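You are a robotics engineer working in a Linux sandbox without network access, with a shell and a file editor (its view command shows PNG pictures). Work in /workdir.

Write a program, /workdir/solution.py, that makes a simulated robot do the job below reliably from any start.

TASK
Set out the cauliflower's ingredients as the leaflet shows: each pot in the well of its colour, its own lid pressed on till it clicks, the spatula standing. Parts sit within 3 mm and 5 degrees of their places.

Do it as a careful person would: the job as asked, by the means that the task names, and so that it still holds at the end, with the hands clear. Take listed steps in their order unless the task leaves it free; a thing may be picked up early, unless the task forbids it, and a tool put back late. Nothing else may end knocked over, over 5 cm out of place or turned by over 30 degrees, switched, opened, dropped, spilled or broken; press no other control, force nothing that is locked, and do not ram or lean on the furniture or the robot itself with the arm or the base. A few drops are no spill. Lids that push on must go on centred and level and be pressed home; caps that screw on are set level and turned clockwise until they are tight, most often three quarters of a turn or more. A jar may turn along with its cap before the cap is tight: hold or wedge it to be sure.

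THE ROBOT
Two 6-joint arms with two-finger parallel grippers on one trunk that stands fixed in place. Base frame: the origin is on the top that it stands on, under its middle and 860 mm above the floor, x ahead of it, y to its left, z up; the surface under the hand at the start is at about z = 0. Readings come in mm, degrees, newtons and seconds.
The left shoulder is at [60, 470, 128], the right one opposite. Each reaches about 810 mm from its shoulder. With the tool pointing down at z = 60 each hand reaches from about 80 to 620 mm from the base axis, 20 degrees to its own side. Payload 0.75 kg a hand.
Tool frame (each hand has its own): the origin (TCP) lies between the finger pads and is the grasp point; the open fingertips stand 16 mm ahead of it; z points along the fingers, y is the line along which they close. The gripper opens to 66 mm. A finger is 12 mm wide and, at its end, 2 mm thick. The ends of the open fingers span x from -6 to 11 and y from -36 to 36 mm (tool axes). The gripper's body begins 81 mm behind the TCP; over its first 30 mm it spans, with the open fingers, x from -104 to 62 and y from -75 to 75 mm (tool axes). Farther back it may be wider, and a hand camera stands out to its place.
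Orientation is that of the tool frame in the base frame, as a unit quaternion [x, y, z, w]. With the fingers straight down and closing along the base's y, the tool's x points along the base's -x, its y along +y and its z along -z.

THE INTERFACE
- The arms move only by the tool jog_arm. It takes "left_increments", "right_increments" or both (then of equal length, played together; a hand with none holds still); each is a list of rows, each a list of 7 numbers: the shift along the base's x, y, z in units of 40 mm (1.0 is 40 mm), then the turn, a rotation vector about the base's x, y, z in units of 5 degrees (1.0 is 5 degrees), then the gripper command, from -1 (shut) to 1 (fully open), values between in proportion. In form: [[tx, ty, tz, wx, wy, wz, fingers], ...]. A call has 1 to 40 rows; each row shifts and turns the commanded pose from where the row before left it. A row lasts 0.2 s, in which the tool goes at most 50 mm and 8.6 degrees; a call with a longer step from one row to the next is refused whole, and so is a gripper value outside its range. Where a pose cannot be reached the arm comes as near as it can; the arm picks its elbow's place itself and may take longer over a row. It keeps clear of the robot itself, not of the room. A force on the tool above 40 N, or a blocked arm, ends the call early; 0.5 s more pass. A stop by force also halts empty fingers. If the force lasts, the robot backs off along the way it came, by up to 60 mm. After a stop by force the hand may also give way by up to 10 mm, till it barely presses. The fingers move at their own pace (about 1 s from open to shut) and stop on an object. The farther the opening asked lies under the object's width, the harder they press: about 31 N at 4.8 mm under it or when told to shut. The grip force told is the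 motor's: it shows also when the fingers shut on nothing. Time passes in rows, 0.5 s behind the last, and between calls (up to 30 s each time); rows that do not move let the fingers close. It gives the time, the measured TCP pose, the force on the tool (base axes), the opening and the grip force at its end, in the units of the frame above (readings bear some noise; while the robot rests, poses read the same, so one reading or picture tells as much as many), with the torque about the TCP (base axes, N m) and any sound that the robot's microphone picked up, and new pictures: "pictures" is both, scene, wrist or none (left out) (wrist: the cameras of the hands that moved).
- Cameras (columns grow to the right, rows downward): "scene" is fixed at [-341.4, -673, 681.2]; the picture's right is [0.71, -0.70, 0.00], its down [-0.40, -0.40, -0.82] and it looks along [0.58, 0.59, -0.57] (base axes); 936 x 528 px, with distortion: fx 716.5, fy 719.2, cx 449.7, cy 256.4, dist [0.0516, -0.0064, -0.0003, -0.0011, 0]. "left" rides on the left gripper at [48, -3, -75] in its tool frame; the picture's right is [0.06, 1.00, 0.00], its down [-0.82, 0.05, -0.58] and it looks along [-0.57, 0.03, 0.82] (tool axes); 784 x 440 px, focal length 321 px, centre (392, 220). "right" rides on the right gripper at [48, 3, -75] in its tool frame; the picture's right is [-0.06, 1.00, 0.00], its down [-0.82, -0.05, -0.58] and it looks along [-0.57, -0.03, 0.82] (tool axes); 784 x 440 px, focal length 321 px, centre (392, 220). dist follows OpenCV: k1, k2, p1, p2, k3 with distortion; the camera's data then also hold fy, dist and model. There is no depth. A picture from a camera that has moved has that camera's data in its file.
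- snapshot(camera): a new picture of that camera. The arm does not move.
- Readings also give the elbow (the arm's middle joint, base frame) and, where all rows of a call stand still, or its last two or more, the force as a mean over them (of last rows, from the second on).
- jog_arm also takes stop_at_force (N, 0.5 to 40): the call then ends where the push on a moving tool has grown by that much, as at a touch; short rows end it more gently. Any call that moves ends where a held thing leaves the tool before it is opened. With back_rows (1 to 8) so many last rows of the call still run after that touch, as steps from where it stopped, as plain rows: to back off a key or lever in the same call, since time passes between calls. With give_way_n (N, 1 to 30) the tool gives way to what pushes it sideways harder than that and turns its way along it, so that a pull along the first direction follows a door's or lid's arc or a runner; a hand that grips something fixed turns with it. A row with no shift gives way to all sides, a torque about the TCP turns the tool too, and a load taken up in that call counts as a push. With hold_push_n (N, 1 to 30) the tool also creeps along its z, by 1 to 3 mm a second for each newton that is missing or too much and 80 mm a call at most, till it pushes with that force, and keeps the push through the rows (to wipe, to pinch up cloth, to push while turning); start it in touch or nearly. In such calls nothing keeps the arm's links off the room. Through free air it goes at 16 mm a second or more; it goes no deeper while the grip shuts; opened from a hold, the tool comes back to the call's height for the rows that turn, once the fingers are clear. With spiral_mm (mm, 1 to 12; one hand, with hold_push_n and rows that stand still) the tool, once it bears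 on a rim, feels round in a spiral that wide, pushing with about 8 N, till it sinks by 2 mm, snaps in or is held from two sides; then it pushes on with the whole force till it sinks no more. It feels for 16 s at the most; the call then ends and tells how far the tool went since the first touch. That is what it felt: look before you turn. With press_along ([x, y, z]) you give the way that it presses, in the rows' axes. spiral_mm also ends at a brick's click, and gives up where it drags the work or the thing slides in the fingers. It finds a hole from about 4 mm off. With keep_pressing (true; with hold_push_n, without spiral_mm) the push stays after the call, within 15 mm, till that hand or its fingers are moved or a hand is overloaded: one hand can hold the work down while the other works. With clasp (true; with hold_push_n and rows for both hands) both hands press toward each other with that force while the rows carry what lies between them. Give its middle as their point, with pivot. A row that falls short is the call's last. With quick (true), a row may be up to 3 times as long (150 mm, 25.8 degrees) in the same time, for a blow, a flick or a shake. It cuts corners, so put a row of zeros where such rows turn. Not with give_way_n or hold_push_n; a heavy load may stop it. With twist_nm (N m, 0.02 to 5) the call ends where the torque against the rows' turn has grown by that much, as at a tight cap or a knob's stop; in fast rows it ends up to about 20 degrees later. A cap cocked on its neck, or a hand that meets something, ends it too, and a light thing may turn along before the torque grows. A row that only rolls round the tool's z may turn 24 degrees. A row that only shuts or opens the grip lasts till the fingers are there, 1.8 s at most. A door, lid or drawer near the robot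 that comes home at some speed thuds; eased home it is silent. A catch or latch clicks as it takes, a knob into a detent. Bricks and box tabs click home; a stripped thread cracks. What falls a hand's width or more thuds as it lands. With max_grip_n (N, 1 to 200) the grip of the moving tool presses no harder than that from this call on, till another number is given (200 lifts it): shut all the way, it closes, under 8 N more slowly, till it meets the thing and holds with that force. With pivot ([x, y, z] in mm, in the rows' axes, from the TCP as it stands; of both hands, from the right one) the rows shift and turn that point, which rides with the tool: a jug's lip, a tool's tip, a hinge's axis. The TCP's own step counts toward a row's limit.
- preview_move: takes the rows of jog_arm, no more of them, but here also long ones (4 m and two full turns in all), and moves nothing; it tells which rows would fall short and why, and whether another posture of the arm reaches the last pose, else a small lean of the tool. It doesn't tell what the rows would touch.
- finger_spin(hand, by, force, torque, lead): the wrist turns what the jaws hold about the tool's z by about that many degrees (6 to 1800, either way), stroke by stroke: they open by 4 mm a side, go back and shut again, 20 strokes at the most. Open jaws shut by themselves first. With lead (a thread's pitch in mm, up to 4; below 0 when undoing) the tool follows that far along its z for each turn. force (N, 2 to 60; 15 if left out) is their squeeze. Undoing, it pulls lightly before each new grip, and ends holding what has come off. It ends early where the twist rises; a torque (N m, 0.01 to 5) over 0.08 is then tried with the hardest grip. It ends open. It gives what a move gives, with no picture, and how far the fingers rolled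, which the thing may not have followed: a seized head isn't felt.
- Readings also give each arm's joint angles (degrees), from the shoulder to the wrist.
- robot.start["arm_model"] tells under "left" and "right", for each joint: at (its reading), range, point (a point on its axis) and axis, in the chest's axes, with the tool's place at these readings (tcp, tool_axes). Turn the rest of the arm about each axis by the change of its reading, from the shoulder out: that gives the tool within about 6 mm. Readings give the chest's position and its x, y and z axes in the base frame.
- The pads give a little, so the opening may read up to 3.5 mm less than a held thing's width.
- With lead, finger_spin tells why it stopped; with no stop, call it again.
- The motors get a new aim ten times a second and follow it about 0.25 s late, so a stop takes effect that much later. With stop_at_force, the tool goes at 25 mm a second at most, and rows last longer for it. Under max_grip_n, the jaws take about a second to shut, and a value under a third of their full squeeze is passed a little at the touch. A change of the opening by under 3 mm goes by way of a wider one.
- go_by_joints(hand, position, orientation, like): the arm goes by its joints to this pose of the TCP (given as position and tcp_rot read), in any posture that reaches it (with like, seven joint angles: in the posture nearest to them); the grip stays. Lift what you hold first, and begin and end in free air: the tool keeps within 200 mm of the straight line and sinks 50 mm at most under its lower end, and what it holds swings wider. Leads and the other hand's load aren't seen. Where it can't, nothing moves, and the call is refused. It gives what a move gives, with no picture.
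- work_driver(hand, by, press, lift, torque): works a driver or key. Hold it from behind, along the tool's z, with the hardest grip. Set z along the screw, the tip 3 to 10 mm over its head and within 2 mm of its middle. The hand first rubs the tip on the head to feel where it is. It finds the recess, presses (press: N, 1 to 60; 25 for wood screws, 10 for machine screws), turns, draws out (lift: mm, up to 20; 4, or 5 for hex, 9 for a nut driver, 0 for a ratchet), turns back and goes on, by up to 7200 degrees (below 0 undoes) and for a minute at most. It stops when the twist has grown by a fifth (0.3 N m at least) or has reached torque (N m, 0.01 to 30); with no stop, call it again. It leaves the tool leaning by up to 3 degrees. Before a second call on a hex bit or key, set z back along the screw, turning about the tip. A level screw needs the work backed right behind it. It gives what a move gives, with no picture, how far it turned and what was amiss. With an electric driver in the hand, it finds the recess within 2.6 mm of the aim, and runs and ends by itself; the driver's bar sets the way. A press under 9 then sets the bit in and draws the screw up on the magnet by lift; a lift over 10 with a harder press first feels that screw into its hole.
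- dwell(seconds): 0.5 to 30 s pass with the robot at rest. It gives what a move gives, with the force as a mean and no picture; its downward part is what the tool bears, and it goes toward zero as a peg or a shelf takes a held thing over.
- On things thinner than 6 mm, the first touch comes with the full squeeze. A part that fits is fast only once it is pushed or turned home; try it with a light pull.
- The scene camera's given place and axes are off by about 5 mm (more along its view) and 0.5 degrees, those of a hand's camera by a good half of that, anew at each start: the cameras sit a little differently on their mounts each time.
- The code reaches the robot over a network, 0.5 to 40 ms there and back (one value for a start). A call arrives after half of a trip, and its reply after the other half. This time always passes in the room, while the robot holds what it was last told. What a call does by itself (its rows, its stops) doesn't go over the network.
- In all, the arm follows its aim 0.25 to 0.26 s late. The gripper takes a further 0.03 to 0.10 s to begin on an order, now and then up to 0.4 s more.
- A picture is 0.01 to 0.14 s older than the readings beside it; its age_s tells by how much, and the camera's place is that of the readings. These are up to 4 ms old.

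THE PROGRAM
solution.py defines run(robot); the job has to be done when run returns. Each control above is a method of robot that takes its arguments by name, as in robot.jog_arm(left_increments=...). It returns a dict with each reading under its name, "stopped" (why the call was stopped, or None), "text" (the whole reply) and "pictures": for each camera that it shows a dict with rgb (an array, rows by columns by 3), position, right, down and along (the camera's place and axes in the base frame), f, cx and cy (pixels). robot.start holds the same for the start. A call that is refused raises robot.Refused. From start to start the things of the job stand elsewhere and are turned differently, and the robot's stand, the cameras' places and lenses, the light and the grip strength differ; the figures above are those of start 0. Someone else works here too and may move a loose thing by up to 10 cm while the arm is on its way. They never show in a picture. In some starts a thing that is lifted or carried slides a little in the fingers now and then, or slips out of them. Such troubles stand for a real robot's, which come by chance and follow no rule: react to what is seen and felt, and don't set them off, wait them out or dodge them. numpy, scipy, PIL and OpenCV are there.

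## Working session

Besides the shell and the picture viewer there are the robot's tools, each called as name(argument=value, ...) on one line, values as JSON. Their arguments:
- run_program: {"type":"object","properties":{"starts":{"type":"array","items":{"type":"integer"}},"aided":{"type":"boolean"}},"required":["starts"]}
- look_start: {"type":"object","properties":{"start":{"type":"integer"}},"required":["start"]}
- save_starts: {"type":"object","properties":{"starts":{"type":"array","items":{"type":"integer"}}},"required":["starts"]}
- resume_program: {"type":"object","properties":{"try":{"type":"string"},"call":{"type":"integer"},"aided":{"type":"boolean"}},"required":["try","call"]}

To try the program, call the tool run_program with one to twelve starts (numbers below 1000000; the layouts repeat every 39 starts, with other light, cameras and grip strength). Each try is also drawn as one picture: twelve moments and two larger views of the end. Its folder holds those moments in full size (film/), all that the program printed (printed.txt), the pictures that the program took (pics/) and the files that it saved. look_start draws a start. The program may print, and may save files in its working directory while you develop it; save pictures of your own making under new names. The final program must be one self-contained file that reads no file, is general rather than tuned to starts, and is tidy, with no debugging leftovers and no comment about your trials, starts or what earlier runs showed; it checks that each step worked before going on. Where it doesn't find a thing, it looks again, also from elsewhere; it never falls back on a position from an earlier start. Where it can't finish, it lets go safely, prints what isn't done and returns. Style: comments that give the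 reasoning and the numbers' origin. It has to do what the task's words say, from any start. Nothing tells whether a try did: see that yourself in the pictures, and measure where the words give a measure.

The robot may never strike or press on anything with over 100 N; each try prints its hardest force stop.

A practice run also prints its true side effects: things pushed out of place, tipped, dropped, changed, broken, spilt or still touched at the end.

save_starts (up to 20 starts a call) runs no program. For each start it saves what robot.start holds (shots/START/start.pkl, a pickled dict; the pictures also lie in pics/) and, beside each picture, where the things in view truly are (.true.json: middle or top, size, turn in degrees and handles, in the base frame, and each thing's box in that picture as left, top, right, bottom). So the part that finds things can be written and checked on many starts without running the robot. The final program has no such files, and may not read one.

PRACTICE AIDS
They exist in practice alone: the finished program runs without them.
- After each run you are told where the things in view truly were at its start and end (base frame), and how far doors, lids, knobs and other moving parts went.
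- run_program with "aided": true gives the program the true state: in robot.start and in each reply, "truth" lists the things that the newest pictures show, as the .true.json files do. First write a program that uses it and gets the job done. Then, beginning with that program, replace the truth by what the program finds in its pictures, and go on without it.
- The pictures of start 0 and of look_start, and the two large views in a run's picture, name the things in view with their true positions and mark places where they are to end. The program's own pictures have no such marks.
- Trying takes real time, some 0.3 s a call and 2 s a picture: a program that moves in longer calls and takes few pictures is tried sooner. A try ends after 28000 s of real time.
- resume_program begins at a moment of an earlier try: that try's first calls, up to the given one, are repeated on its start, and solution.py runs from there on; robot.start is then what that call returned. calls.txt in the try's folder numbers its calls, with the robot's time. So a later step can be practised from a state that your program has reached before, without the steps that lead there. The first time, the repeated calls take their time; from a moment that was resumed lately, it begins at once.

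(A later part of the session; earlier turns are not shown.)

```bash
cd /workdir && wc -l src/*.py dev/dbg.py && cat src/10_base.py src/30_arm.py
```

```text
   138 src/10_base.py
   265 src/20_vision.py
   345 src/30_arm.py
   389 src/40_parts.py
   257 src/50_plan.py
   578 src/60_job.py
     9 src/90_run.py
    35 dev/dbg.py
  2016 total
"""Sets out the ingredient block: seven pots into their wells, their lids on, the spatula in.

The arms are soft and read their pose some degrees wrong, while a pot has 0.8 mm of room in its
well. So each hand first calibrates itself on the block's coloured rings, and every pick and
placement is then measured with the hand's camera and corrected before anything is touched.

Units are mm and radians. Positions are in the station frame unless noted: its origin lies on the
table under the block's middle, x points to the leaflet and y along the rows, to the orange well.
"""
import re

import cv2
import numpy as np
from scipy.spatial.transform import Rotation

cv2.setNumThreads(1)

DEG = np.pi / 180
EX, EY, EZ = np.eye(3)

# The kit, measured in calibrated hand-camera pictures.
BOARD = (130.0, 410.0, 12.0)        # half sizes in x and y, height of the top
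BLOCK = (90.0, 155.0, 48.0)
WELLS = {                           # x, y, radius of what goes in
    "purple": (48, -116, 17), "teal": (48, -44, 22), "yellow": (48, 32, 22),
    "orange": (48, 112, 27), "green": (-40, -75, 17), "red": (-40, -4, 17),
    "blue": (-40, 75, 22), "pink": (-45, -132, 6)}
COLOURS = [c for c in WELLS if c != "pink"]     # the leaflet's order: back row, then front row
RING = (1.8, 5.6)                   # a well's painted ring, beyond the radius of what goes in
WELL_FLOOR, WELL_PLAY = 32.0, 0.8
POT_HEIGHT, POT_WALL = 40.0, 2.4
LID_HEIGHT, LID_DISC = 16.0, 10.0   # a disc with a plug beneath it
LID_OVERHANG, LID_LABEL = 0.5, 0.722    # the label's radius is a share of the lid's
SPATULA_LENGTH, HANDLE_RADIUS = 125.0, 6.0
BLADE, BLADE_ROUNDING = np.array([26.0, 8.0, 41.0]), 3.2
HOLDER = (85.0, -370.0, 14.0, 34.0)     # the spatula's stand on the board: x, y, radius, top


class Trouble(Exception):
    """A step did not work; the caller looks again and tries anew."""


def unit(v):
    return v / (np.linalg.norm(v, axis=-1, keepdims=True) + 1e-12)


def length(v):
    return float(np.linalg.norm(v))


def cross(a, b):
    """np.cross without its overhead, which would dominate the many small fits."""
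    return a[..., [1, 2, 0]] * b[..., [2, 0, 1]] - a[..., [2, 0, 1]] * b[..., [1, 2, 0]]


def angle(a, b):
    return float(np.arccos(np.clip(unit(a) @ unit(b), -1, 1)))


def wrap(a):
    return (a + np.pi) % (2 * np.pi) - np.pi


def ramp(x, low, high):
    return np.clip((x - low) / (high - low), 0, 1)


def rotation(v):
    return cv2.Rodrigues(np.asarray(v, float))[0]


def rotvec(R):
    return cv2.Rodrigues(np.ascontiguousarray(R))[0].ravel()


def turn_onto(a, b):
    """The least rotation that takes direction a to direction b."""
    return rotation(unit(cross(a, b)) * angle(a, b))


def spokes(axis, count):
    """Evenly spread unit vectors square to the axis."""
    first = unit(cross(axis, EX if abs(axis[0]) < 0.8 else EY))
    a = np.arange(count)[:, None] * 2 * np.pi / count
    return np.cos(a) * first + np.sin(a) * cross(axis, first)


class Pose:
    """A rigid frame; @ chains frames or maps points out of the frame."""

    def __init__(self, p=(0, 0, 0), R=np.eye(3)):
        self.p, self.R = np.asarray(p, float), R

    def __matmul__(self, other):
        if isinstance(other, Pose):
            return Pose(self.p + self.R @ other.p, self.R @ other.R)
        return np.asarray(other, float) @ self.R.T + self.p

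    def __add__(self, shift):
        return Pose(self.p + shift, self.R)

    @property
    def axis(self):
        return self.R[:, 2]

    def inverse(self):
        return Pose(-self.R.T @ self.p, self.R.T)

    def nudged(self, step):
        """Shifted by step[:3] and turned about its own origin by step[3:]."""
        return Pose(self.p + step[:3], rotation(step[3:]) @ self.R)

    def step_to(self, other):
        return np.r_[other.p - self.p, rotvec(other.R @ self.R.T)]


def level(pose):
    """The nearest pose that only shifts along the table and turns about the vertical."""
    return Pose(pose.p * [1, 1, 0], rotation(np.arctan2(pose.R[1, 0], pose.R[0, 0]) * EZ))


class Block:
    """The block with its wells. It lies loose on the board, so its pose is kept up to date."""

    def __init__(self, pose=Pose()):
        self.pose = pose

    def well(self, colour, z=BLOCK[2]):
        return self.pose @ [*WELLS[colour][:2], z]

    def ring(self, colour, beyond=RING[1], count=48):
        return self.well(colour) + (WELLS[colour][2] + beyond) * spokes(EZ, count)

    def ground(self, points):
        """Heights of the surface under points: block, board or table."""
        on_block = np.all(abs(self.pose.inverse() @ points)[..., :2] < BLOCK[:2], -1)
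        on_board = np.all(abs(points[..., :2]) < BOARD[:2], -1)
        return np.maximum(on_block * BLOCK[2], on_board * BOARD[2])
# -------------------------------------------------------------------------------------- arms

DOWN = np.diag([-1.0, 1.0, -1.0])   # fingers down, camera on the robot's side
FULL_OPENING = 66.0
JOINTS = [0, 1, 3, 4, 5, 6]         # of the seven that are read, the third is fixed
# From the readings' lag behind the commands: a joint's sag per unit of its weight's lever, and
# half the dead band that friction gives it, without and per unit of that lever.
SAG = np.array([0, 1.04, 0.57, 0, 0, 0]) * DEG
FRICTION = np.array([[0.3, 0.1, 0.15, 0.15, 0.15, 0.33], [0, 0.56, 0.2, 0, 0, 0]]) * DEG
# The joints' stiffness (N mm per radian), from the torques read while pressing on the block.
STIFFNESS = np.array([3300, 3300, 3100, 1800, 1800, 1800]) / DEG
# Expected size of each calibration figure: six joint zeros, sag of shoulder and elbow, shift of
# the arm's base, shift and turn of the tool. The task's description gives their order.
CALIBRATION_SPREAD = np.r_[np.array([1, 1, 1, 2.5, 2.5, 2.5, 0.4, 0.4]) * DEG,
                           [1.0] * 3, [0.8] * 3, [0.4 * DEG] * 3]
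# What that model leaves unexplained in a camera's pose.
MODEL_SCATTER = np.r_[[0.35] * 3, [0.07 * DEG] * 3]


def about_z(a):
    c, s = np.cos(a), np.sin(a)
    return np.array([[c, -s, 0], [s, c, 0], [0, 0, 1]])


def about_y(a):
    c, s = np.cos(a), np.sin(a)
    return np.array([[c, 0, s], [0, 1, 0], [-s, 0, c]])


class Linkage:
    """An arm's nominal kinematics in the base frame: waist, shoulder, elbow and a ball wrist."""

    def __init__(self, start, side):
        model = start["arm_model"][side]
        at, point, axis = (np.array(model[key], float)[JOINTS] for key in ("at", "point", "axis"))
        self.limits = np.array(model["range"])[JOINTS] * DEG
        self.shoulder = point[1] + start["chest position"]
        upper, self.fore = point[2] - point[1], length(point[4] - point[2])
        self.upper, self.hand = length(upper), length(model["tcp"] - point[4])
        self.crank = np.arctan2(cross(EZ, upper) @ axis[1], upper[2]) - at[1] * DEG
        self.sense = np.sign([axis[0, 2], 1, 1, axis[3] @ (point[4] - point[2]), 1,
                              axis[5] @ (model["tcp"] - point[4])])

    def forward(self, q):
        """The tool's pose, and a point and the direction of each joint's axis."""
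        a = q * self.sense
        waist = about_z(a[0])
        elbow = self.shoulder + waist @ about_y(a[1] + self.crank)[:, 2] * self.upper
        fore = waist @ about_y(a[1] + a[2]) @ about_z(a[3])
        wrist = elbow + fore[:, 2] * self.fore
        R = fore @ about_y(a[4]) @ about_z(a[5])
        axes = np.array([EZ, waist[:, 1], waist[:, 1], fore[:, 2], fore[:, 1], R[:, 2]])
        return (Pose(wrist + R[:, 2] * self.hand, R),
                np.array([self.shoulder, self.shoulder, elbow, wrist, wrist, wrist]),
                axes * self.sense[:, None])

    def inverse(self, pose):
        """Joint angles with the elbow up, and by how much the wrist stays within reach."""
        w = pose.p - pose.axis * self.hand - self.shoulder
        spare = self.upper + self.fore - length(w)
        d = np.clip(length(w), 50, self.upper + self.fore - 0.01)
        waist, lean = np.arctan2(w[1], w[0]), np.arctan2(np.hypot(w[0], w[1]), w[2])
        gap = self.upper ** 2 - self.fore ** 2
        shoulder = lean - np.arccos((d * d + gap) / (2 * d * self.upper)) - self.crank
        fore = lean + np.arccos((d * d - gap) / (2 * d * self.fore))
        M = (about_z(waist) @ about_y(fore)).T @ pose.R
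        return self.sense * [waist, shoulder, fore - shoulder, np.arctan2(M[1, 2], M[0, 2]),
                             np.arccos(np.clip(M[2, 2], -1, 1)), np.arctan2(M[2, 1], -M[2, 0])], spare


class Calibration:
    """Where the robot stands in the station, and how each arm differs from its readings."""

    def __init__(self):
        self.base = Pose()
        self.arms, self.sightings = [], []

    def solve(self, rounds=1):
        """Least squares over all camera poses that the rings have given so far."""
        n = len(CALIBRATION_SPREAD)
        for _ in range(rounds):
            H = np.diag(np.r_[1e-6, 1e-6, 1e-2, np.tile(CALIBRATION_SPREAD ** -2, len(self.arms))])
            g = -H @ np.concatenate([np.zeros(3)] + [arm.figures for arm in self.arms])
            for arm, q, mount, seen, weight in self.sightings:
                camera, own = arm.camera_jacobian(q, mount)
                J, first = np.zeros((6, len(g))), 3 + n * self.arms.index(arm)
                J[0, 0] = J[1, 1] = 1
                J[:, 2] = np.r_[cross(EZ, camera.p - self.base.p), EZ]
                J[:, first:first + n] = own
                miss = camera.step_to(seen)
                if rounds == 1:     # once roughly solved, a sighting far off is an outlier
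                    weight = weight / (1 + miss @ weight @ miss / 30)
                H += J.T @ weight @ J
                g += J.T @ weight @ miss
            step = np.linalg.solve(H, g)
            self.base = self.base.nudged(np.r_[step[:2], 0, 0, 0, step[2]])
            for k, arm in enumerate(self.arms):
                arm.figures = arm.figures + step[3 + n * k:3 + n * (k + 1)]

    def add(self, arm, mount, seen, information, rounds=1):
        # Edge points are not independent of each other, hence the factor on their scatter.
        scatter = 4 * np.linalg.inv(information + 1e-6 * np.eye(6)) + np.diag(MODEL_SCATTER ** 2)
        self.sightings.append((arm, arm.q, mount, seen, np.linalg.inv(scatter)))
        self.solve(rounds)


class Arm:
    """One arm with its camera. It takes and gives true tool poses in the station frame."""

    def __init__(self, robot, side, calibration, sounds):
        self.robot, self.side, self.calibration, self.sounds = robot, side, calibration, sounds
        calibration.arms.append(self)
        self.linkage = Linkage(robot.start, side)
        self.figures = np.zeros(len(CALIBRATION_SPREAD))
        self.camera_shift, self.balance = np.zeros(3), np.ones(3)
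        self.mounts = []
        self.trim = np.zeros((2, 6))        # learnt lag of each joint, going backward and forward
        self.local = np.zeros(6)            # what the last picture added to the calibrated pose
        self.opening = FULL_OPENING         # as commanded
        self.read(robot.start)
        self.reset_aim()

    def call(self, control, **arguments):
        """Uses one of the robot's controls, and notes the sounds that lids make meanwhile."""
        try:
            reply = getattr(self.robot, control)(**arguments)
        except self.robot.Refused as refusal:
            raise Trouble(f"{control} was refused: {refusal}") from refusal
        for line in re.findall(r"^heard.*", reply["text"], re.MULTILINE):
            self.sounds += re.findall("snap|click|pop", line)
        return reply

    def read(self, reply):
        self.reply, self.picture = reply, reply["pictures"].get(self.side)
        # The joints are read to a tenth of a degree and the position to 0.2 mm; together they
        # give the joints best. The orientation's reading sticks in small moves and is left out.
        q = np.array(reply[self.side + "_joint angles"])[JOINTS] * DEG
        tool, points, axes = self.linkage.forward(q)
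        J = cross(axes, tool.p - points)
        self.q = q + J @ np.linalg.solve(J.T @ J + (0.2 / (0.04 * DEG)) ** 2 * np.eye(3),
                                         reply[self.side + "_position"] - tool.p)
        self.reading = self.linkage.forward(self.q)[0]
        self.width = reply[self.side + "_width"]

    def reset_aim(self):
        """Takes the command to lie on the reading, as it roughly does at first and after a stop."""
        self.aim, self.driven, self.drag = self.reading, self.q, np.zeros(6)

    def anchor(self):
        """Makes the command exactly known by giving it outright; for free air only."""
        self.reset_aim()
        aim = self.aim_for(self.q)
        self.read(self.call("go_by_joints", hand=self.side, position=aim.p.tolist(),
                            orientation=Rotation.from_matrix(aim.R).as_quat().tolist(),
                            like=list(self.reply[self.side + "_joint angles"])))
        self.aim = aim

    # ---- kinematics

    def levers(self, q):
        """The weight's levers on shoulder and elbow, each as a share of the link's length."""
        fore = np.sin(q[1] + q[2])
        return np.array([0, np.sin(q[1] + self.linkage.crank) + 0.6 * fore, fore, 0, 0, 0])

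    def joint_errors(self, q):
        return self.figures[:6] + self.levers(q) * np.r_[0, self.figures[6:8], 0, 0, 0]

    def ends(self):
        """The calibrated frames before the first joint and behind the last."""
        return (self.calibration.base @ Pose(self.figures[8:11]),
                Pose(self.figures[11:14], rotation(self.figures[14:17])))

    def pose_at(self, q):
        root, tool = self.ends()
        return root @ self.linkage.forward(q + self.joint_errors(q))[0] @ tool

    def joints_for(self, pose):
        root, tool = self.ends()
        q, spare = self.linkage.inverse(root.inverse() @ pose @ tool.inverse())
        return q - self.joint_errors(q), spare

    def camera_jacobian(self, q, mount):
        """The camera's pose, and its derivative by the calibration figures."""
        root, tool = self.ends()
        flange, points, axes = self.linkage.forward(q + self.joint_errors(q))
        flange, points, axes = root @ flange, root @ points, axes @ root.R.T
        camera = flange @ tool @ mount
        joints = np.hstack([cross(axes, camera.p - points), axes])
        zero = np.zeros((3, 3))
        return camera, np.vstack([
            joints, (joints * self.levers(q)[:, None])[1:3], np.hstack([root.R.T, zero]),
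            np.hstack([flange.R.T, zero]),
            np.hstack([cross(flange.R.T, camera.p - flange.p), flange.R.T])]).T

    @property
    def pose(self):
        return self.pose_at(self.q).nudged(self.local)

    @property
    def shoulder(self):
        return self.calibration.base @ self.linkage.shoulder

    def bearing(self, point):
        """Direction in which the arm stretches towards a point."""
        return np.arctan2(*(point - self.shoulder)[1::-1])

    def forearm(self, pose):
        """Points along the forearm when the tool is at a pose."""
        _, points, _ = self.linkage.forward(self.joints_for(pose)[0])
        return self.calibration.base @ np.linspace(points[2], points[3], 7)

    def ease(self, pose):
        """How far (radians) the pose stays from joint limits and singularities; below 0: out."""
        q, spare = self.joints_for(pose)
        limits = self.linkage.limits
        return min(np.min(q - limits[:, 0]) - 4 * DEG, np.min(limits[:, 1] - q) - 4 * DEG,
                   q[4] - 18 * DEG, 125 * DEG - abs(q[3]), 110 * DEG - abs(q[0]),
                   (spare - 8) * DEG)

    # ---- moving

    def send(self, aims, picture=False):
        """Plays commanded base-frame poses, one a row. A stop on the way is a Trouble."""
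        rows, last = [], self.aim
        fingers = 2 * min(self.opening, FULL_OPENING) / FULL_OPENING - 1
        for aim in aims:
            step = last.step_to(aim)
            # A row takes 50 mm and 8.6 degrees at most, in units of 40 mm and 5 degrees.
            count = int(max(length(step[:3]) / 48, length(step[3:]) / (8.3 * DEG))) + 1
            rows += [(np.r_[step[:3] / 40, step[3:] / (5 * DEG)] / count).tolist() + [fingers]] * count
            last = aim
        for first in range(0, len(rows), 40):
            options = {"pictures": "wrist"} if picture and first + 40 >= len(rows) else {}
            options[self.side + "_increments"] = rows[first:first + 40]
            self.read(self.call("jog_arm", **options))
            if self.reply["stopped"] or "out of reach" in self.reply["text"]:
                self.reset_aim()
                raise Trouble(f"the {self.side} arm fell short: {self.reply['stopped'] or 'out of reach'}")
        self.aim = last

    def aim_for(self, q):
        """The command that holds the joints at q, each leading by its friction where it drags."""
        levers = self.levers(q)
        lead = self.drag * (FRICTION[0] + FRICTION[1] * abs(levers)) - SAG * levers
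        trim = (self.trim[0] * (1 - self.drag) + self.trim[1] * (1 + self.drag)) / 2
        return self.linkage.forward(q + lead + trim)[0]

    def follow(self, path, rest=1, free=True, picture=False, push=0.0):
        """Takes the tool through true poses, one a row, and lets it rest for some rows.

        After a move through free air, a share of what still misses is learnt for the next one;
        not all of it, since each joint comes to rest at random by some 0.12 degrees. A downward
        push (N, one for all rows or one each) is the joints' give under that force, commanded
        ahead: just aiming deeper would also shove sideways and tilt the hand.
        """
        aims, run = [], np.zeros(6)     # how far each joint has gone since it last turned back
        before = self.q  #dbg
        for pose, force in zip(path, push + np.zeros(len(path))):
            q = self.joints_for(pose.nudged(-self.local))[0]
            tool, points, axes = self.linkage.forward(q)
            q = q - force * cross(axes, tool.p - points)[:, 2] / STIFFNESS
            step = q - self.driven
            onward = step * self.drag > 0
            moves = onward | (abs(step) > 0.12 * DEG)
            run = np.where(moves, run * onward + abs(step), run)
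            self.drag = np.where(moves, np.sign(step), self.drag)
            self.driven = np.where(moves, q, self.driven)
            aims.append(self.aim_for(q))
        self.send(aims + aims[-1:] * rest, picture)
        keep_move(self, q, before, free, rest, len(path), run)  #dbg
        if free and rest:
            learnt = np.clip(q - self.q, -DEG, DEG) * [0.5, 0.5, 0.5, 0.2, 0.2, 0.2] * (run > 0.3 * DEG)
            self.trim += learnt * (0.7 + 0.3 * np.outer([-1, 1], self.drag))
            self.driven = self.q

    def slant(self, pose, way):
        """An offset, roughly along a way, from which to come in to a pose.

        Friction makes a joint stick where it hardly moves or turns back. From this offset waist,
        shoulder and elbow all arrive sliding, in the sense in which they will go on.
        """
        q = self.joints_for(pose)[0]
        turns = (self.joints_for(pose + 8 * way)[0] - q)[:3]
        turns = np.where(turns < -0.05 * DEG, -1, 1) * np.maximum(abs(turns), 0.45 * DEG)
        _, points, axes = self.linkage.forward(q)
        return self.calibration.base.R @ (turns @ cross(axes, points[3] - points)[:3])

    def relax(self):
        """Takes the command back to where the tool is, so that it pushes on nothing."""
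        self.drag, self.driven = np.zeros(6), self.q
        self.send([self.aim_for(self.q)] * 2)

    def set_fingers(self, opening):
        self.opening = opening
        self.send([self.aim] * 3)

    def line(self, start, end, stride):
        step = start.step_to(end)
        count = int(max(length(step[:3]) / stride, length(step[3:]) / (stride * 0.25 * DEG))) + 1
        return [start.nudged(step * k / count) for k in range(1, count + 1)]

    def arc(self, start, end, stride):
        """A path that swings about the shoulder and turns the hand the way its wrist allows."""
        def polar(pose):
            bearing = self.bearing(pose.p - pose.axis * self.linkage.hand)
            heading = np.arctan2(-pose.R[0, 1], pose.R[1, 1])
            heading = bearing + wrap(heading - bearing)
            return (np.array([self.bearing(pose.p), length((pose.p - self.shoulder)[:2]),
                              pose.p[2], heading]), about_z(-heading) @ pose.R)

        (a, lean), (b, last_lean) = polar(start), polar(end)
        turn = rotvec(last_lean @ lean.T)
        span = max(length([(b[0] - a[0]) * max(a[1], b[1]), b[1] - a[1], b[2] - a[2]]),
                   np.hypot(b[3] - a[3], length(turn)) / (0.17 * DEG))
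        count = int(span / stride) + 1
        path = []
        for share in np.arange(1, count + 1) / count:
            bearing, radius, z, heading = a + share * (b - a)
            p = self.shoulder + radius * np.array([np.cos(bearing), np.sin(bearing), 0])
            path.append(Pose([p[0], p[1], z], about_z(heading) @ rotation(share * turn) @ lean))
        return path

    # ---- looking

    def mount(self, picture):
        """The camera's pose in the tool frame, as the mean over all pictures so far."""
        axes = np.column_stack([picture[key] for key in ("right", "down", "along")])
        self.mounts.append(self.reading.inverse() @ Pose(picture["position"], axes))
        u, _, v = np.linalg.svd(np.mean([m.R for m in self.mounts], 0))
        return Pose(np.mean([m.p for m in self.mounts], 0) + self.camera_shift, u @ v)

    def view(self):
        """The picture of the last call, or a new one, placed by the calibration alone."""
        if self.picture is None:
            self.picture = self.call("snapshot", camera=self.side)["pictures"][self.side]
        picture = self.picture
        mount, hand = self.mount(picture), self.pose_at(self.q)
        view = View(picture, hand @ mount, self.balance)
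        view.mount = mount
        for side in (-1, 1):
            for hull in FINGER_HULLS:
                view.cover(view.clear, hand @ ((hull + [0, self.width / 2, 0]) * [1, side, 1]), 4)
        return view
```

```bash
cd /workdir && cat src/20_vision.py
```

```text
# ---------------------------------------------------------------------------------- pictures

# Hue (degrees), its half range, and the least saturation where dark and where bright, after white
# balance. Board and walnut share the hues of yellow and orange; highlights bleach every paint.
PAINT = {"purple": (272, 28, 0.24, 0.20), "teal": (182, 26, 0.28, 0.24),
         "yellow": (54, 14, 0.48, 0.38), "orange": (26, 10, 0.58, 0.40),
         "green": (118, 38, 0.26, 0.20), "red": (-2, 14, 0.46, 0.30),
         "blue": (222, 18, 0.30, 0.26), "pink": (333, 20, 0.17, 0.17),
         "wood": (40, 16, 0.2, 0.16)}
# The rings' colours under neutral light, against which a camera's cast is measured.
NEUTRAL = {"purple": (123, 83, 166), "teal": (49, 139, 146), "green": (84, 153, 80),
           "blue": (58, 95, 182), "red": (184, 66, 62)}

# A finger in the tool frame, y counted outward from half the opening; triangulated from pictures
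# of the open and the shut gripper. First its three clean silhouette edges, each with the side on
# which the background lies, then the corners of its blade and of its root.
FINGER_EDGES = [((9.1, 1.5, 15.5), (18.1, 22, -30), (1, 1, 1)),
                ((9.1, 0, 15.5), (-0.7, 0, 15.5), (0, -1, 0)),
                ((-0.7, 0, 15.5), (-17.6, 4.7, -30), (-1, -1, 0))]
FINGER_HULLS = [np.array(corners, float) for corners in (
    [(9.1, 0, 15.5), (9.1, 1.5, 15.5), (-0.7, 0, 15.5), (-0.7, 1.5, 15.5),
     (20.5, 4, -42), (20.5, 27.5, -42), (-28, 7, -58), (-28, 30, -58)],
    [(21, 4, -38), (21, 33, -38), (27, 4, -47), (27, 33, -47), (28, 4, -60), (28, 33, -60)])]


def paint_share(rgb, colour):
    """How surely (0 to 1) each pixel shows the given paint, a white label or a black finger."""
    hue, sat, value = cv2.split(cv2.cvtColor(rgb, cv2.COLOR_RGB2HSV))
    if colour == "white":
        return ramp(sat, 0.32, 0.2) * ramp(value, 70, 110)
    if colour == "black":
        return ramp(value, 110, 70)
    middle, half, dark, bright = PAINT[colour]
    least = dark + (bright - dark) * ramp(value, 130, 200)
    off = np.abs((hue - middle + 180) % 360 - 180)
    return (ramp(off, half + 4, half - 4) * ramp(sat, least - 0.07, least + 0.07)
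            * ramp(sat * value, 14, 28))


class View:
    """A hand camera's picture with the camera's pose (axes: right, down, along)."""

    def __init__(self, picture, pose, balance):
        self.rgb = cv2.GaussianBlur(np.asarray(picture["rgb"], np.uint8), (0, 0), 0.6)
        self.focal, self.centre = picture["f"], np.array([picture["cx"], picture["cy"]])
        self.pose, self.balance = pose, balance
        self.whole = np.zeros(self.rgb.shape[:2], np.uint8)
        self.whole[4:-4, 4:-4] = 1
        self.clear = self.whole.copy()      # the fingers get blanked in this one
        self.paints = {}

    def project(self, points):
        local = (points - self.pose.p) @ self.pose.R
        return local[..., :2] / np.maximum(local[..., 2:], 1.0) * self.focal + self.centre

    def scale(self, point):
        """Pixels per mm at a point."""
        return self.focal / max((point - self.pose.p) @ self.pose.axis, 1.0)

    def on_level(self, pixels, z):
        rays = (pixels - self.centre) / self.focal @ self.pose.R.T[:2] + self.pose.axis
        return self.pose.p + rays * (z - self.pose.p[2]) / np.minimum(rays[..., 2:], -0.05)

    def colours(self, pixels=None):
        rgb = self.rgb
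        if pixels is not None:
            rgb = cv2.remap(rgb, pixels.astype(np.float32), None, cv2.INTER_LINEAR)
        return rgb * self.balance.astype(np.float32)

    def paint(self, colour):
        if colour not in self.paints:
            self.paints = {colour: paint_share(self.colours(), colour).astype(np.float32)}
        return self.paints[colour]

    def shows(self, pixels, mask=None):
        mask = self.clear if mask is None else mask
        column, row = np.clip(np.round(pixels), 0, np.array(mask.shape[::-1]) - 1).astype(int).T
        return mask[row, column] > 0

    def cover(self, mask, points, margin):
        """Blanks the convex body with these corners in the mask."""
        if np.min((points - self.pose.p) @ self.pose.axis) > 2:
            hull = cv2.convexHull(np.round(self.project(points)).astype(np.int32))
            cv2.fillConvexPoly(mask, hull, 0)
            cv2.polylines(mask, [hull], True, 0, 2 * margin + 1)

    def blobs(self, colour, mask):
        """Middle (pixels) and convex outline of each patch of a paint."""
        patch = ((self.paint(colour) > 0.5) & (mask > 0)).astype(np.uint8)
        patch = cv2.morphologyEx(patch, cv2.MORPH_CLOSE, np.ones((3, 3), np.uint8))
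        for contour in cv2.findContours(patch, cv2.RETR_EXTERNAL, cv2.CHAIN_APPROX_SIMPLE)[0]:
            hull = cv2.convexHull(contour)
            m = cv2.moments(hull)
            if m["m00"] > 60:
                yield np.array([m["m10"], m["m01"]]) / m["m00"], hull

    def normals(self, points, tangents, outward):
        """The outward directions in the picture, square to a model's edges."""
        pixels = self.project(points)
        normal = unit(self.project(points + 0.1 * tangents) - pixels)[:, ::-1] * [1, -1]
        side = np.sum(normal * (self.project(points + 0.1 * outward) - pixels), 1, keepdims=True)
        return normal * np.where(side < 0, -1, 1)

    def best_shift(self, points, tangents, outward, colour, reach):
        """The shift (pixels, up to reach) that lays most of a model's edges on the paint's border."""
        grid = np.linspace(-reach, reach, 17)
        shifts = np.stack(np.meshgrid(grid, grid), -1).reshape(-1, 1, 2)
        pixels = self.project(points) + shifts
        across = max(1.5, reach / 8) * self.normals(points, tangents, outward)
        inside, outside = (cv2.remap(self.paint(colour), at.astype(np.float32), None, cv2.INTER_LINEAR)
                           for at in (pixels - across, pixels + across))
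        return shifts[np.argmax(np.sum(inside * (1 - outside), 1)), 0]

    def edges(self, points, tangents, outward, colour, reach, mask=None, crease=0.0, glossy=0.0):
        """Seeks the paint's border across each model edge point, within reach pixels.

        A crease may have the same paint on both sides. A glossy wall mirrors its surroundings, so
        there any sharp border counts for a little. Gives for the points in view: the point, the
        offset's gradient by the point's position, the offset in pixels and the edge's quality.
        """
        pixels = self.project(points)
        seen = self.shows(pixels, mask)
        points, pixels, tangents, outward = (a[seen] for a in (points, pixels, tangents, outward))
        crease, glossy = ((a + np.zeros(len(seen)))[seen, None] for a in (crease, glossy))
        if not len(points):
            return points, points, np.zeros(0), np.zeros(0)
        normal = self.normals(points, tangents, outward)
        steps = np.arange(-reach - 2.5, reach + 2.6, 0.5)
        rgb = self.colours(pixels[:, None] + normal[:, None] * steps[:, None])
        share = paint_share(rgb, colour)
        inside = np.maximum(share[:, :-8], share[:, 2:-6])
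        outside = np.minimum(share[:, 8:], share[:, 6:-2])
        jump = np.linalg.norm(rgb[:, 6:-2] - rgb[:, 2:-6], axis=2)
        border = np.maximum(np.clip(inside - (0.8 - 0.45 * crease) * outside, 0, 1),
                            glossy * np.minimum(0.35, 14 / np.maximum(jump, 1)) * (1 - outside + inside))
        steps, each = steps[4:-4], np.arange(len(points))
        score = border * jump + 0.02 * glossy * jump
        best = 1 + np.argmax((score / (1 + (steps / (reach + 1)) ** 2))[:, 1:-1], 1)
        before, at, after = (jump[each, best + k] for k in (-1, 0, 1))
        peak = np.clip((after - before) / (2 * np.maximum(2 * at - before - after, 1e-3)), -1, 1)
        quality = np.maximum(ramp(border[each, best], 0.15, 0.6), 0.45 * glossy[:, 0]) * ramp(at, 8, 24)
        depth = np.maximum((points - self.pose.p) @ self.pose.axis, 1.0)
        slant = np.sum(normal * (pixels - self.centre), 1) / self.focal
        gradient = np.c_[normal, -slant] @ self.pose.R.T * (self.focal / depth)[:, None]
        return points, gradient, steps[best] + 0.5 * peak, quality


def robust_step(edges, pivot, spread, pull, reach):
    """One outlier-proof least-squares step of a rigid model towards its measured edges.

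    spread is the expected error of each of the six coordinates and pull the step back to the
    expected pose. Gives the step and the information that the edges alone hold.
    """
    points, gradient, offset, quality = (np.concatenate(a) for a in zip(*edges))
    J = np.hstack([gradient, cross(points - pivot, gradient)])
    prior, step = 1 / np.asarray(spread) ** 2, np.zeros(6)
    tolerance = max(0.6, reach / 4)
    for widen in (2, 1, 1):
        weight = quality / (1 + ((offset - J @ step) / (tolerance * widen)) ** 2) / tolerance ** 2
        information = (J.T * weight) @ J
        step = np.linalg.solve(information + np.diag(prior), J.T @ (weight * offset) + prior * pull)
    return step, information


def agreement(edges, tolerance=1.3):
    """For each edge point, how well (0 to 1) the picture bears it out."""
    return np.concatenate([quality * ramp(np.abs(offset), 1.6 * tolerance, 0.6 * tolerance)
                           for _, _, offset, quality in edges])


def fit_rings(view, block, spread, hidden=(), reaches=(8, 4, 2, 2)):
    """Fits the block's rings; hidden lists the corners of bodies that stand in the way.

    Gives the camera's pose, the information on it, how many rings fit well, and how many should.
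    """
    mask = view.clear.copy()
    for corners in hidden:
        view.cover(mask, corners, 4)
    expected, radial = view.pose, spokes(EZ, 48)

    def measure(reach):
        return [view.edges(block.ring(c), cross(EZ, radial), radial, c, reach, mask) for c in WELLS]

    for reach in reaches:
        # Moving the camera is the same as moving the block the opposite way about the camera.
        step, information = robust_step(measure(reach), view.pose.p, spread,
                                        -view.pose.step_to(expected), reach)
        view.pose = view.pose.nudged(-step)
    edges = measure(2)
    count = sum(min(1.0, agreement([e]).sum() / 30) for e in edges)
    fitted, view.pose = view.pose, expected
    return fitted, information, count, sum(min(1.0, len(e[0]) / 36) for e in edges)


def find_block(view):
    """The camera's pose in the block's frame, from a view whose own pose is only roughly level.

    Any two patches of different paints propose a place for the block; the proposal that meets
    most other patches is then made exact on the rings. None if no block is in the picture.
    """
    patches = []
    for colour in COLOURS:
        for middle, hull in view.blobs(colour, view.clear):
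            point = view.on_level(middle, BLOCK[2])
            radius = np.sqrt(cv2.contourArea(hull) / np.pi) / view.scale(point)
            if 0.55 < radius / (WELLS[colour][2] + RING[1]) < 1.4:
                patches.append((complex(*WELLS[colour][:2]), complex(*point[:2]), middle))
    wells, places = (np.array([p[k] for p in patches]) for k in (0, 1))
    best = (4, None)
    for i in range(len(patches)):
        for j in np.flatnonzero(wells[:i] != wells[i]):
            turn = (places[i] - places[j]) / (wells[i] - wells[j])
            miss = np.abs(places[i] + turn * (wells - wells[i]) - places)
            merit = np.sum(ramp(miss, 20, 8))
            if 0.8 < abs(turn) < 1.25 and merit > best[0]:
                best = (merit, np.flatnonzero(miss < 14))
    if best[1] is None:
        return None
    points = np.array([[wells[i].real, wells[i].imag, BLOCK[2]] for i in best[1]])
    matrix = np.array([[view.focal, 0, view.centre[0]], [0, view.focal, view.centre[1]], [0, 0, 1]])
    solved, turn, shift = cv2.solvePnP(points, np.array([patches[i][2] for i in best[1]]), matrix,
                                       None, flags=cv2.SOLVEPNP_SQPNP)
    if not solved:
        return None
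    rough, view.pose = view.pose, Pose(shift.ravel(), rotation(turn.ravel())).inverse()
    pose, _, count, _ = fit_rings(view, Block(), [30] * 3 + [0.1] * 3, reaches=(10, 8, 6, 4, 2, 2))
    view.pose = rough
    return pose if count > 3.8 and pose.p[2] > BLOCK[2] else None


def colour_cast(view, block):
    """Channel gains that bring the rings in a well-placed view to their neutral colours."""
    ratios = []
    for colour, neutral in NEUTRAL.items():
        pixels = view.project(block.ring(colour, np.mean(RING), 36))
        pixels = pixels[view.shows(pixels)]
        if len(pixels) > 12:
            seen = np.median(view.colours(pixels[None])[0], 0) / view.balance
            ratios.append(np.log(np.array(neutral) / np.maximum(seen, 1)))
    # Glare greys every ring; over rings of opposite hues that cancels, and the cast remains.
    if len(ratios) < 4:
        return None
    cast = np.mean(ratios, 0)
    return cast - cast.mean()


def fit_fingers(view, width):
    """Where the open fingers are in a view whose pose is given in the tool frame.

    Gives the camera's true place in the tool frame, or None if the edges do not fit.
    """
    share = np.linspace(0.1, 0.9, 14)[:, None]
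    lines = [(((np.array(a) + share * np.subtract(b, a)) + [0, width / 2, 0]) * [1, side, 1],
              np.tile(unit(np.subtract(b, a)) * [1, side, 1], (len(share), 1)),
              np.tile(np.multiply(out, [1, side, 1]), (len(share), 1)))
             for a, b, out in FINGER_EDGES for side in (-1, 1)]
    given = view.pose
    for reach in (36, 24, 12, 6, 3, 3):
        edges = [view.edges(*line, "black", reach) for line in lines]
        step, _ = robust_step(edges, view.pose.p, [6] * 3 + [1e-5] * 3,
                              -view.pose.step_to(given), reach)
        view.pose = view.pose + -step[:3]
    return view.pose.p if agreement(edges, 2.0).mean() > 0.5 else None
```

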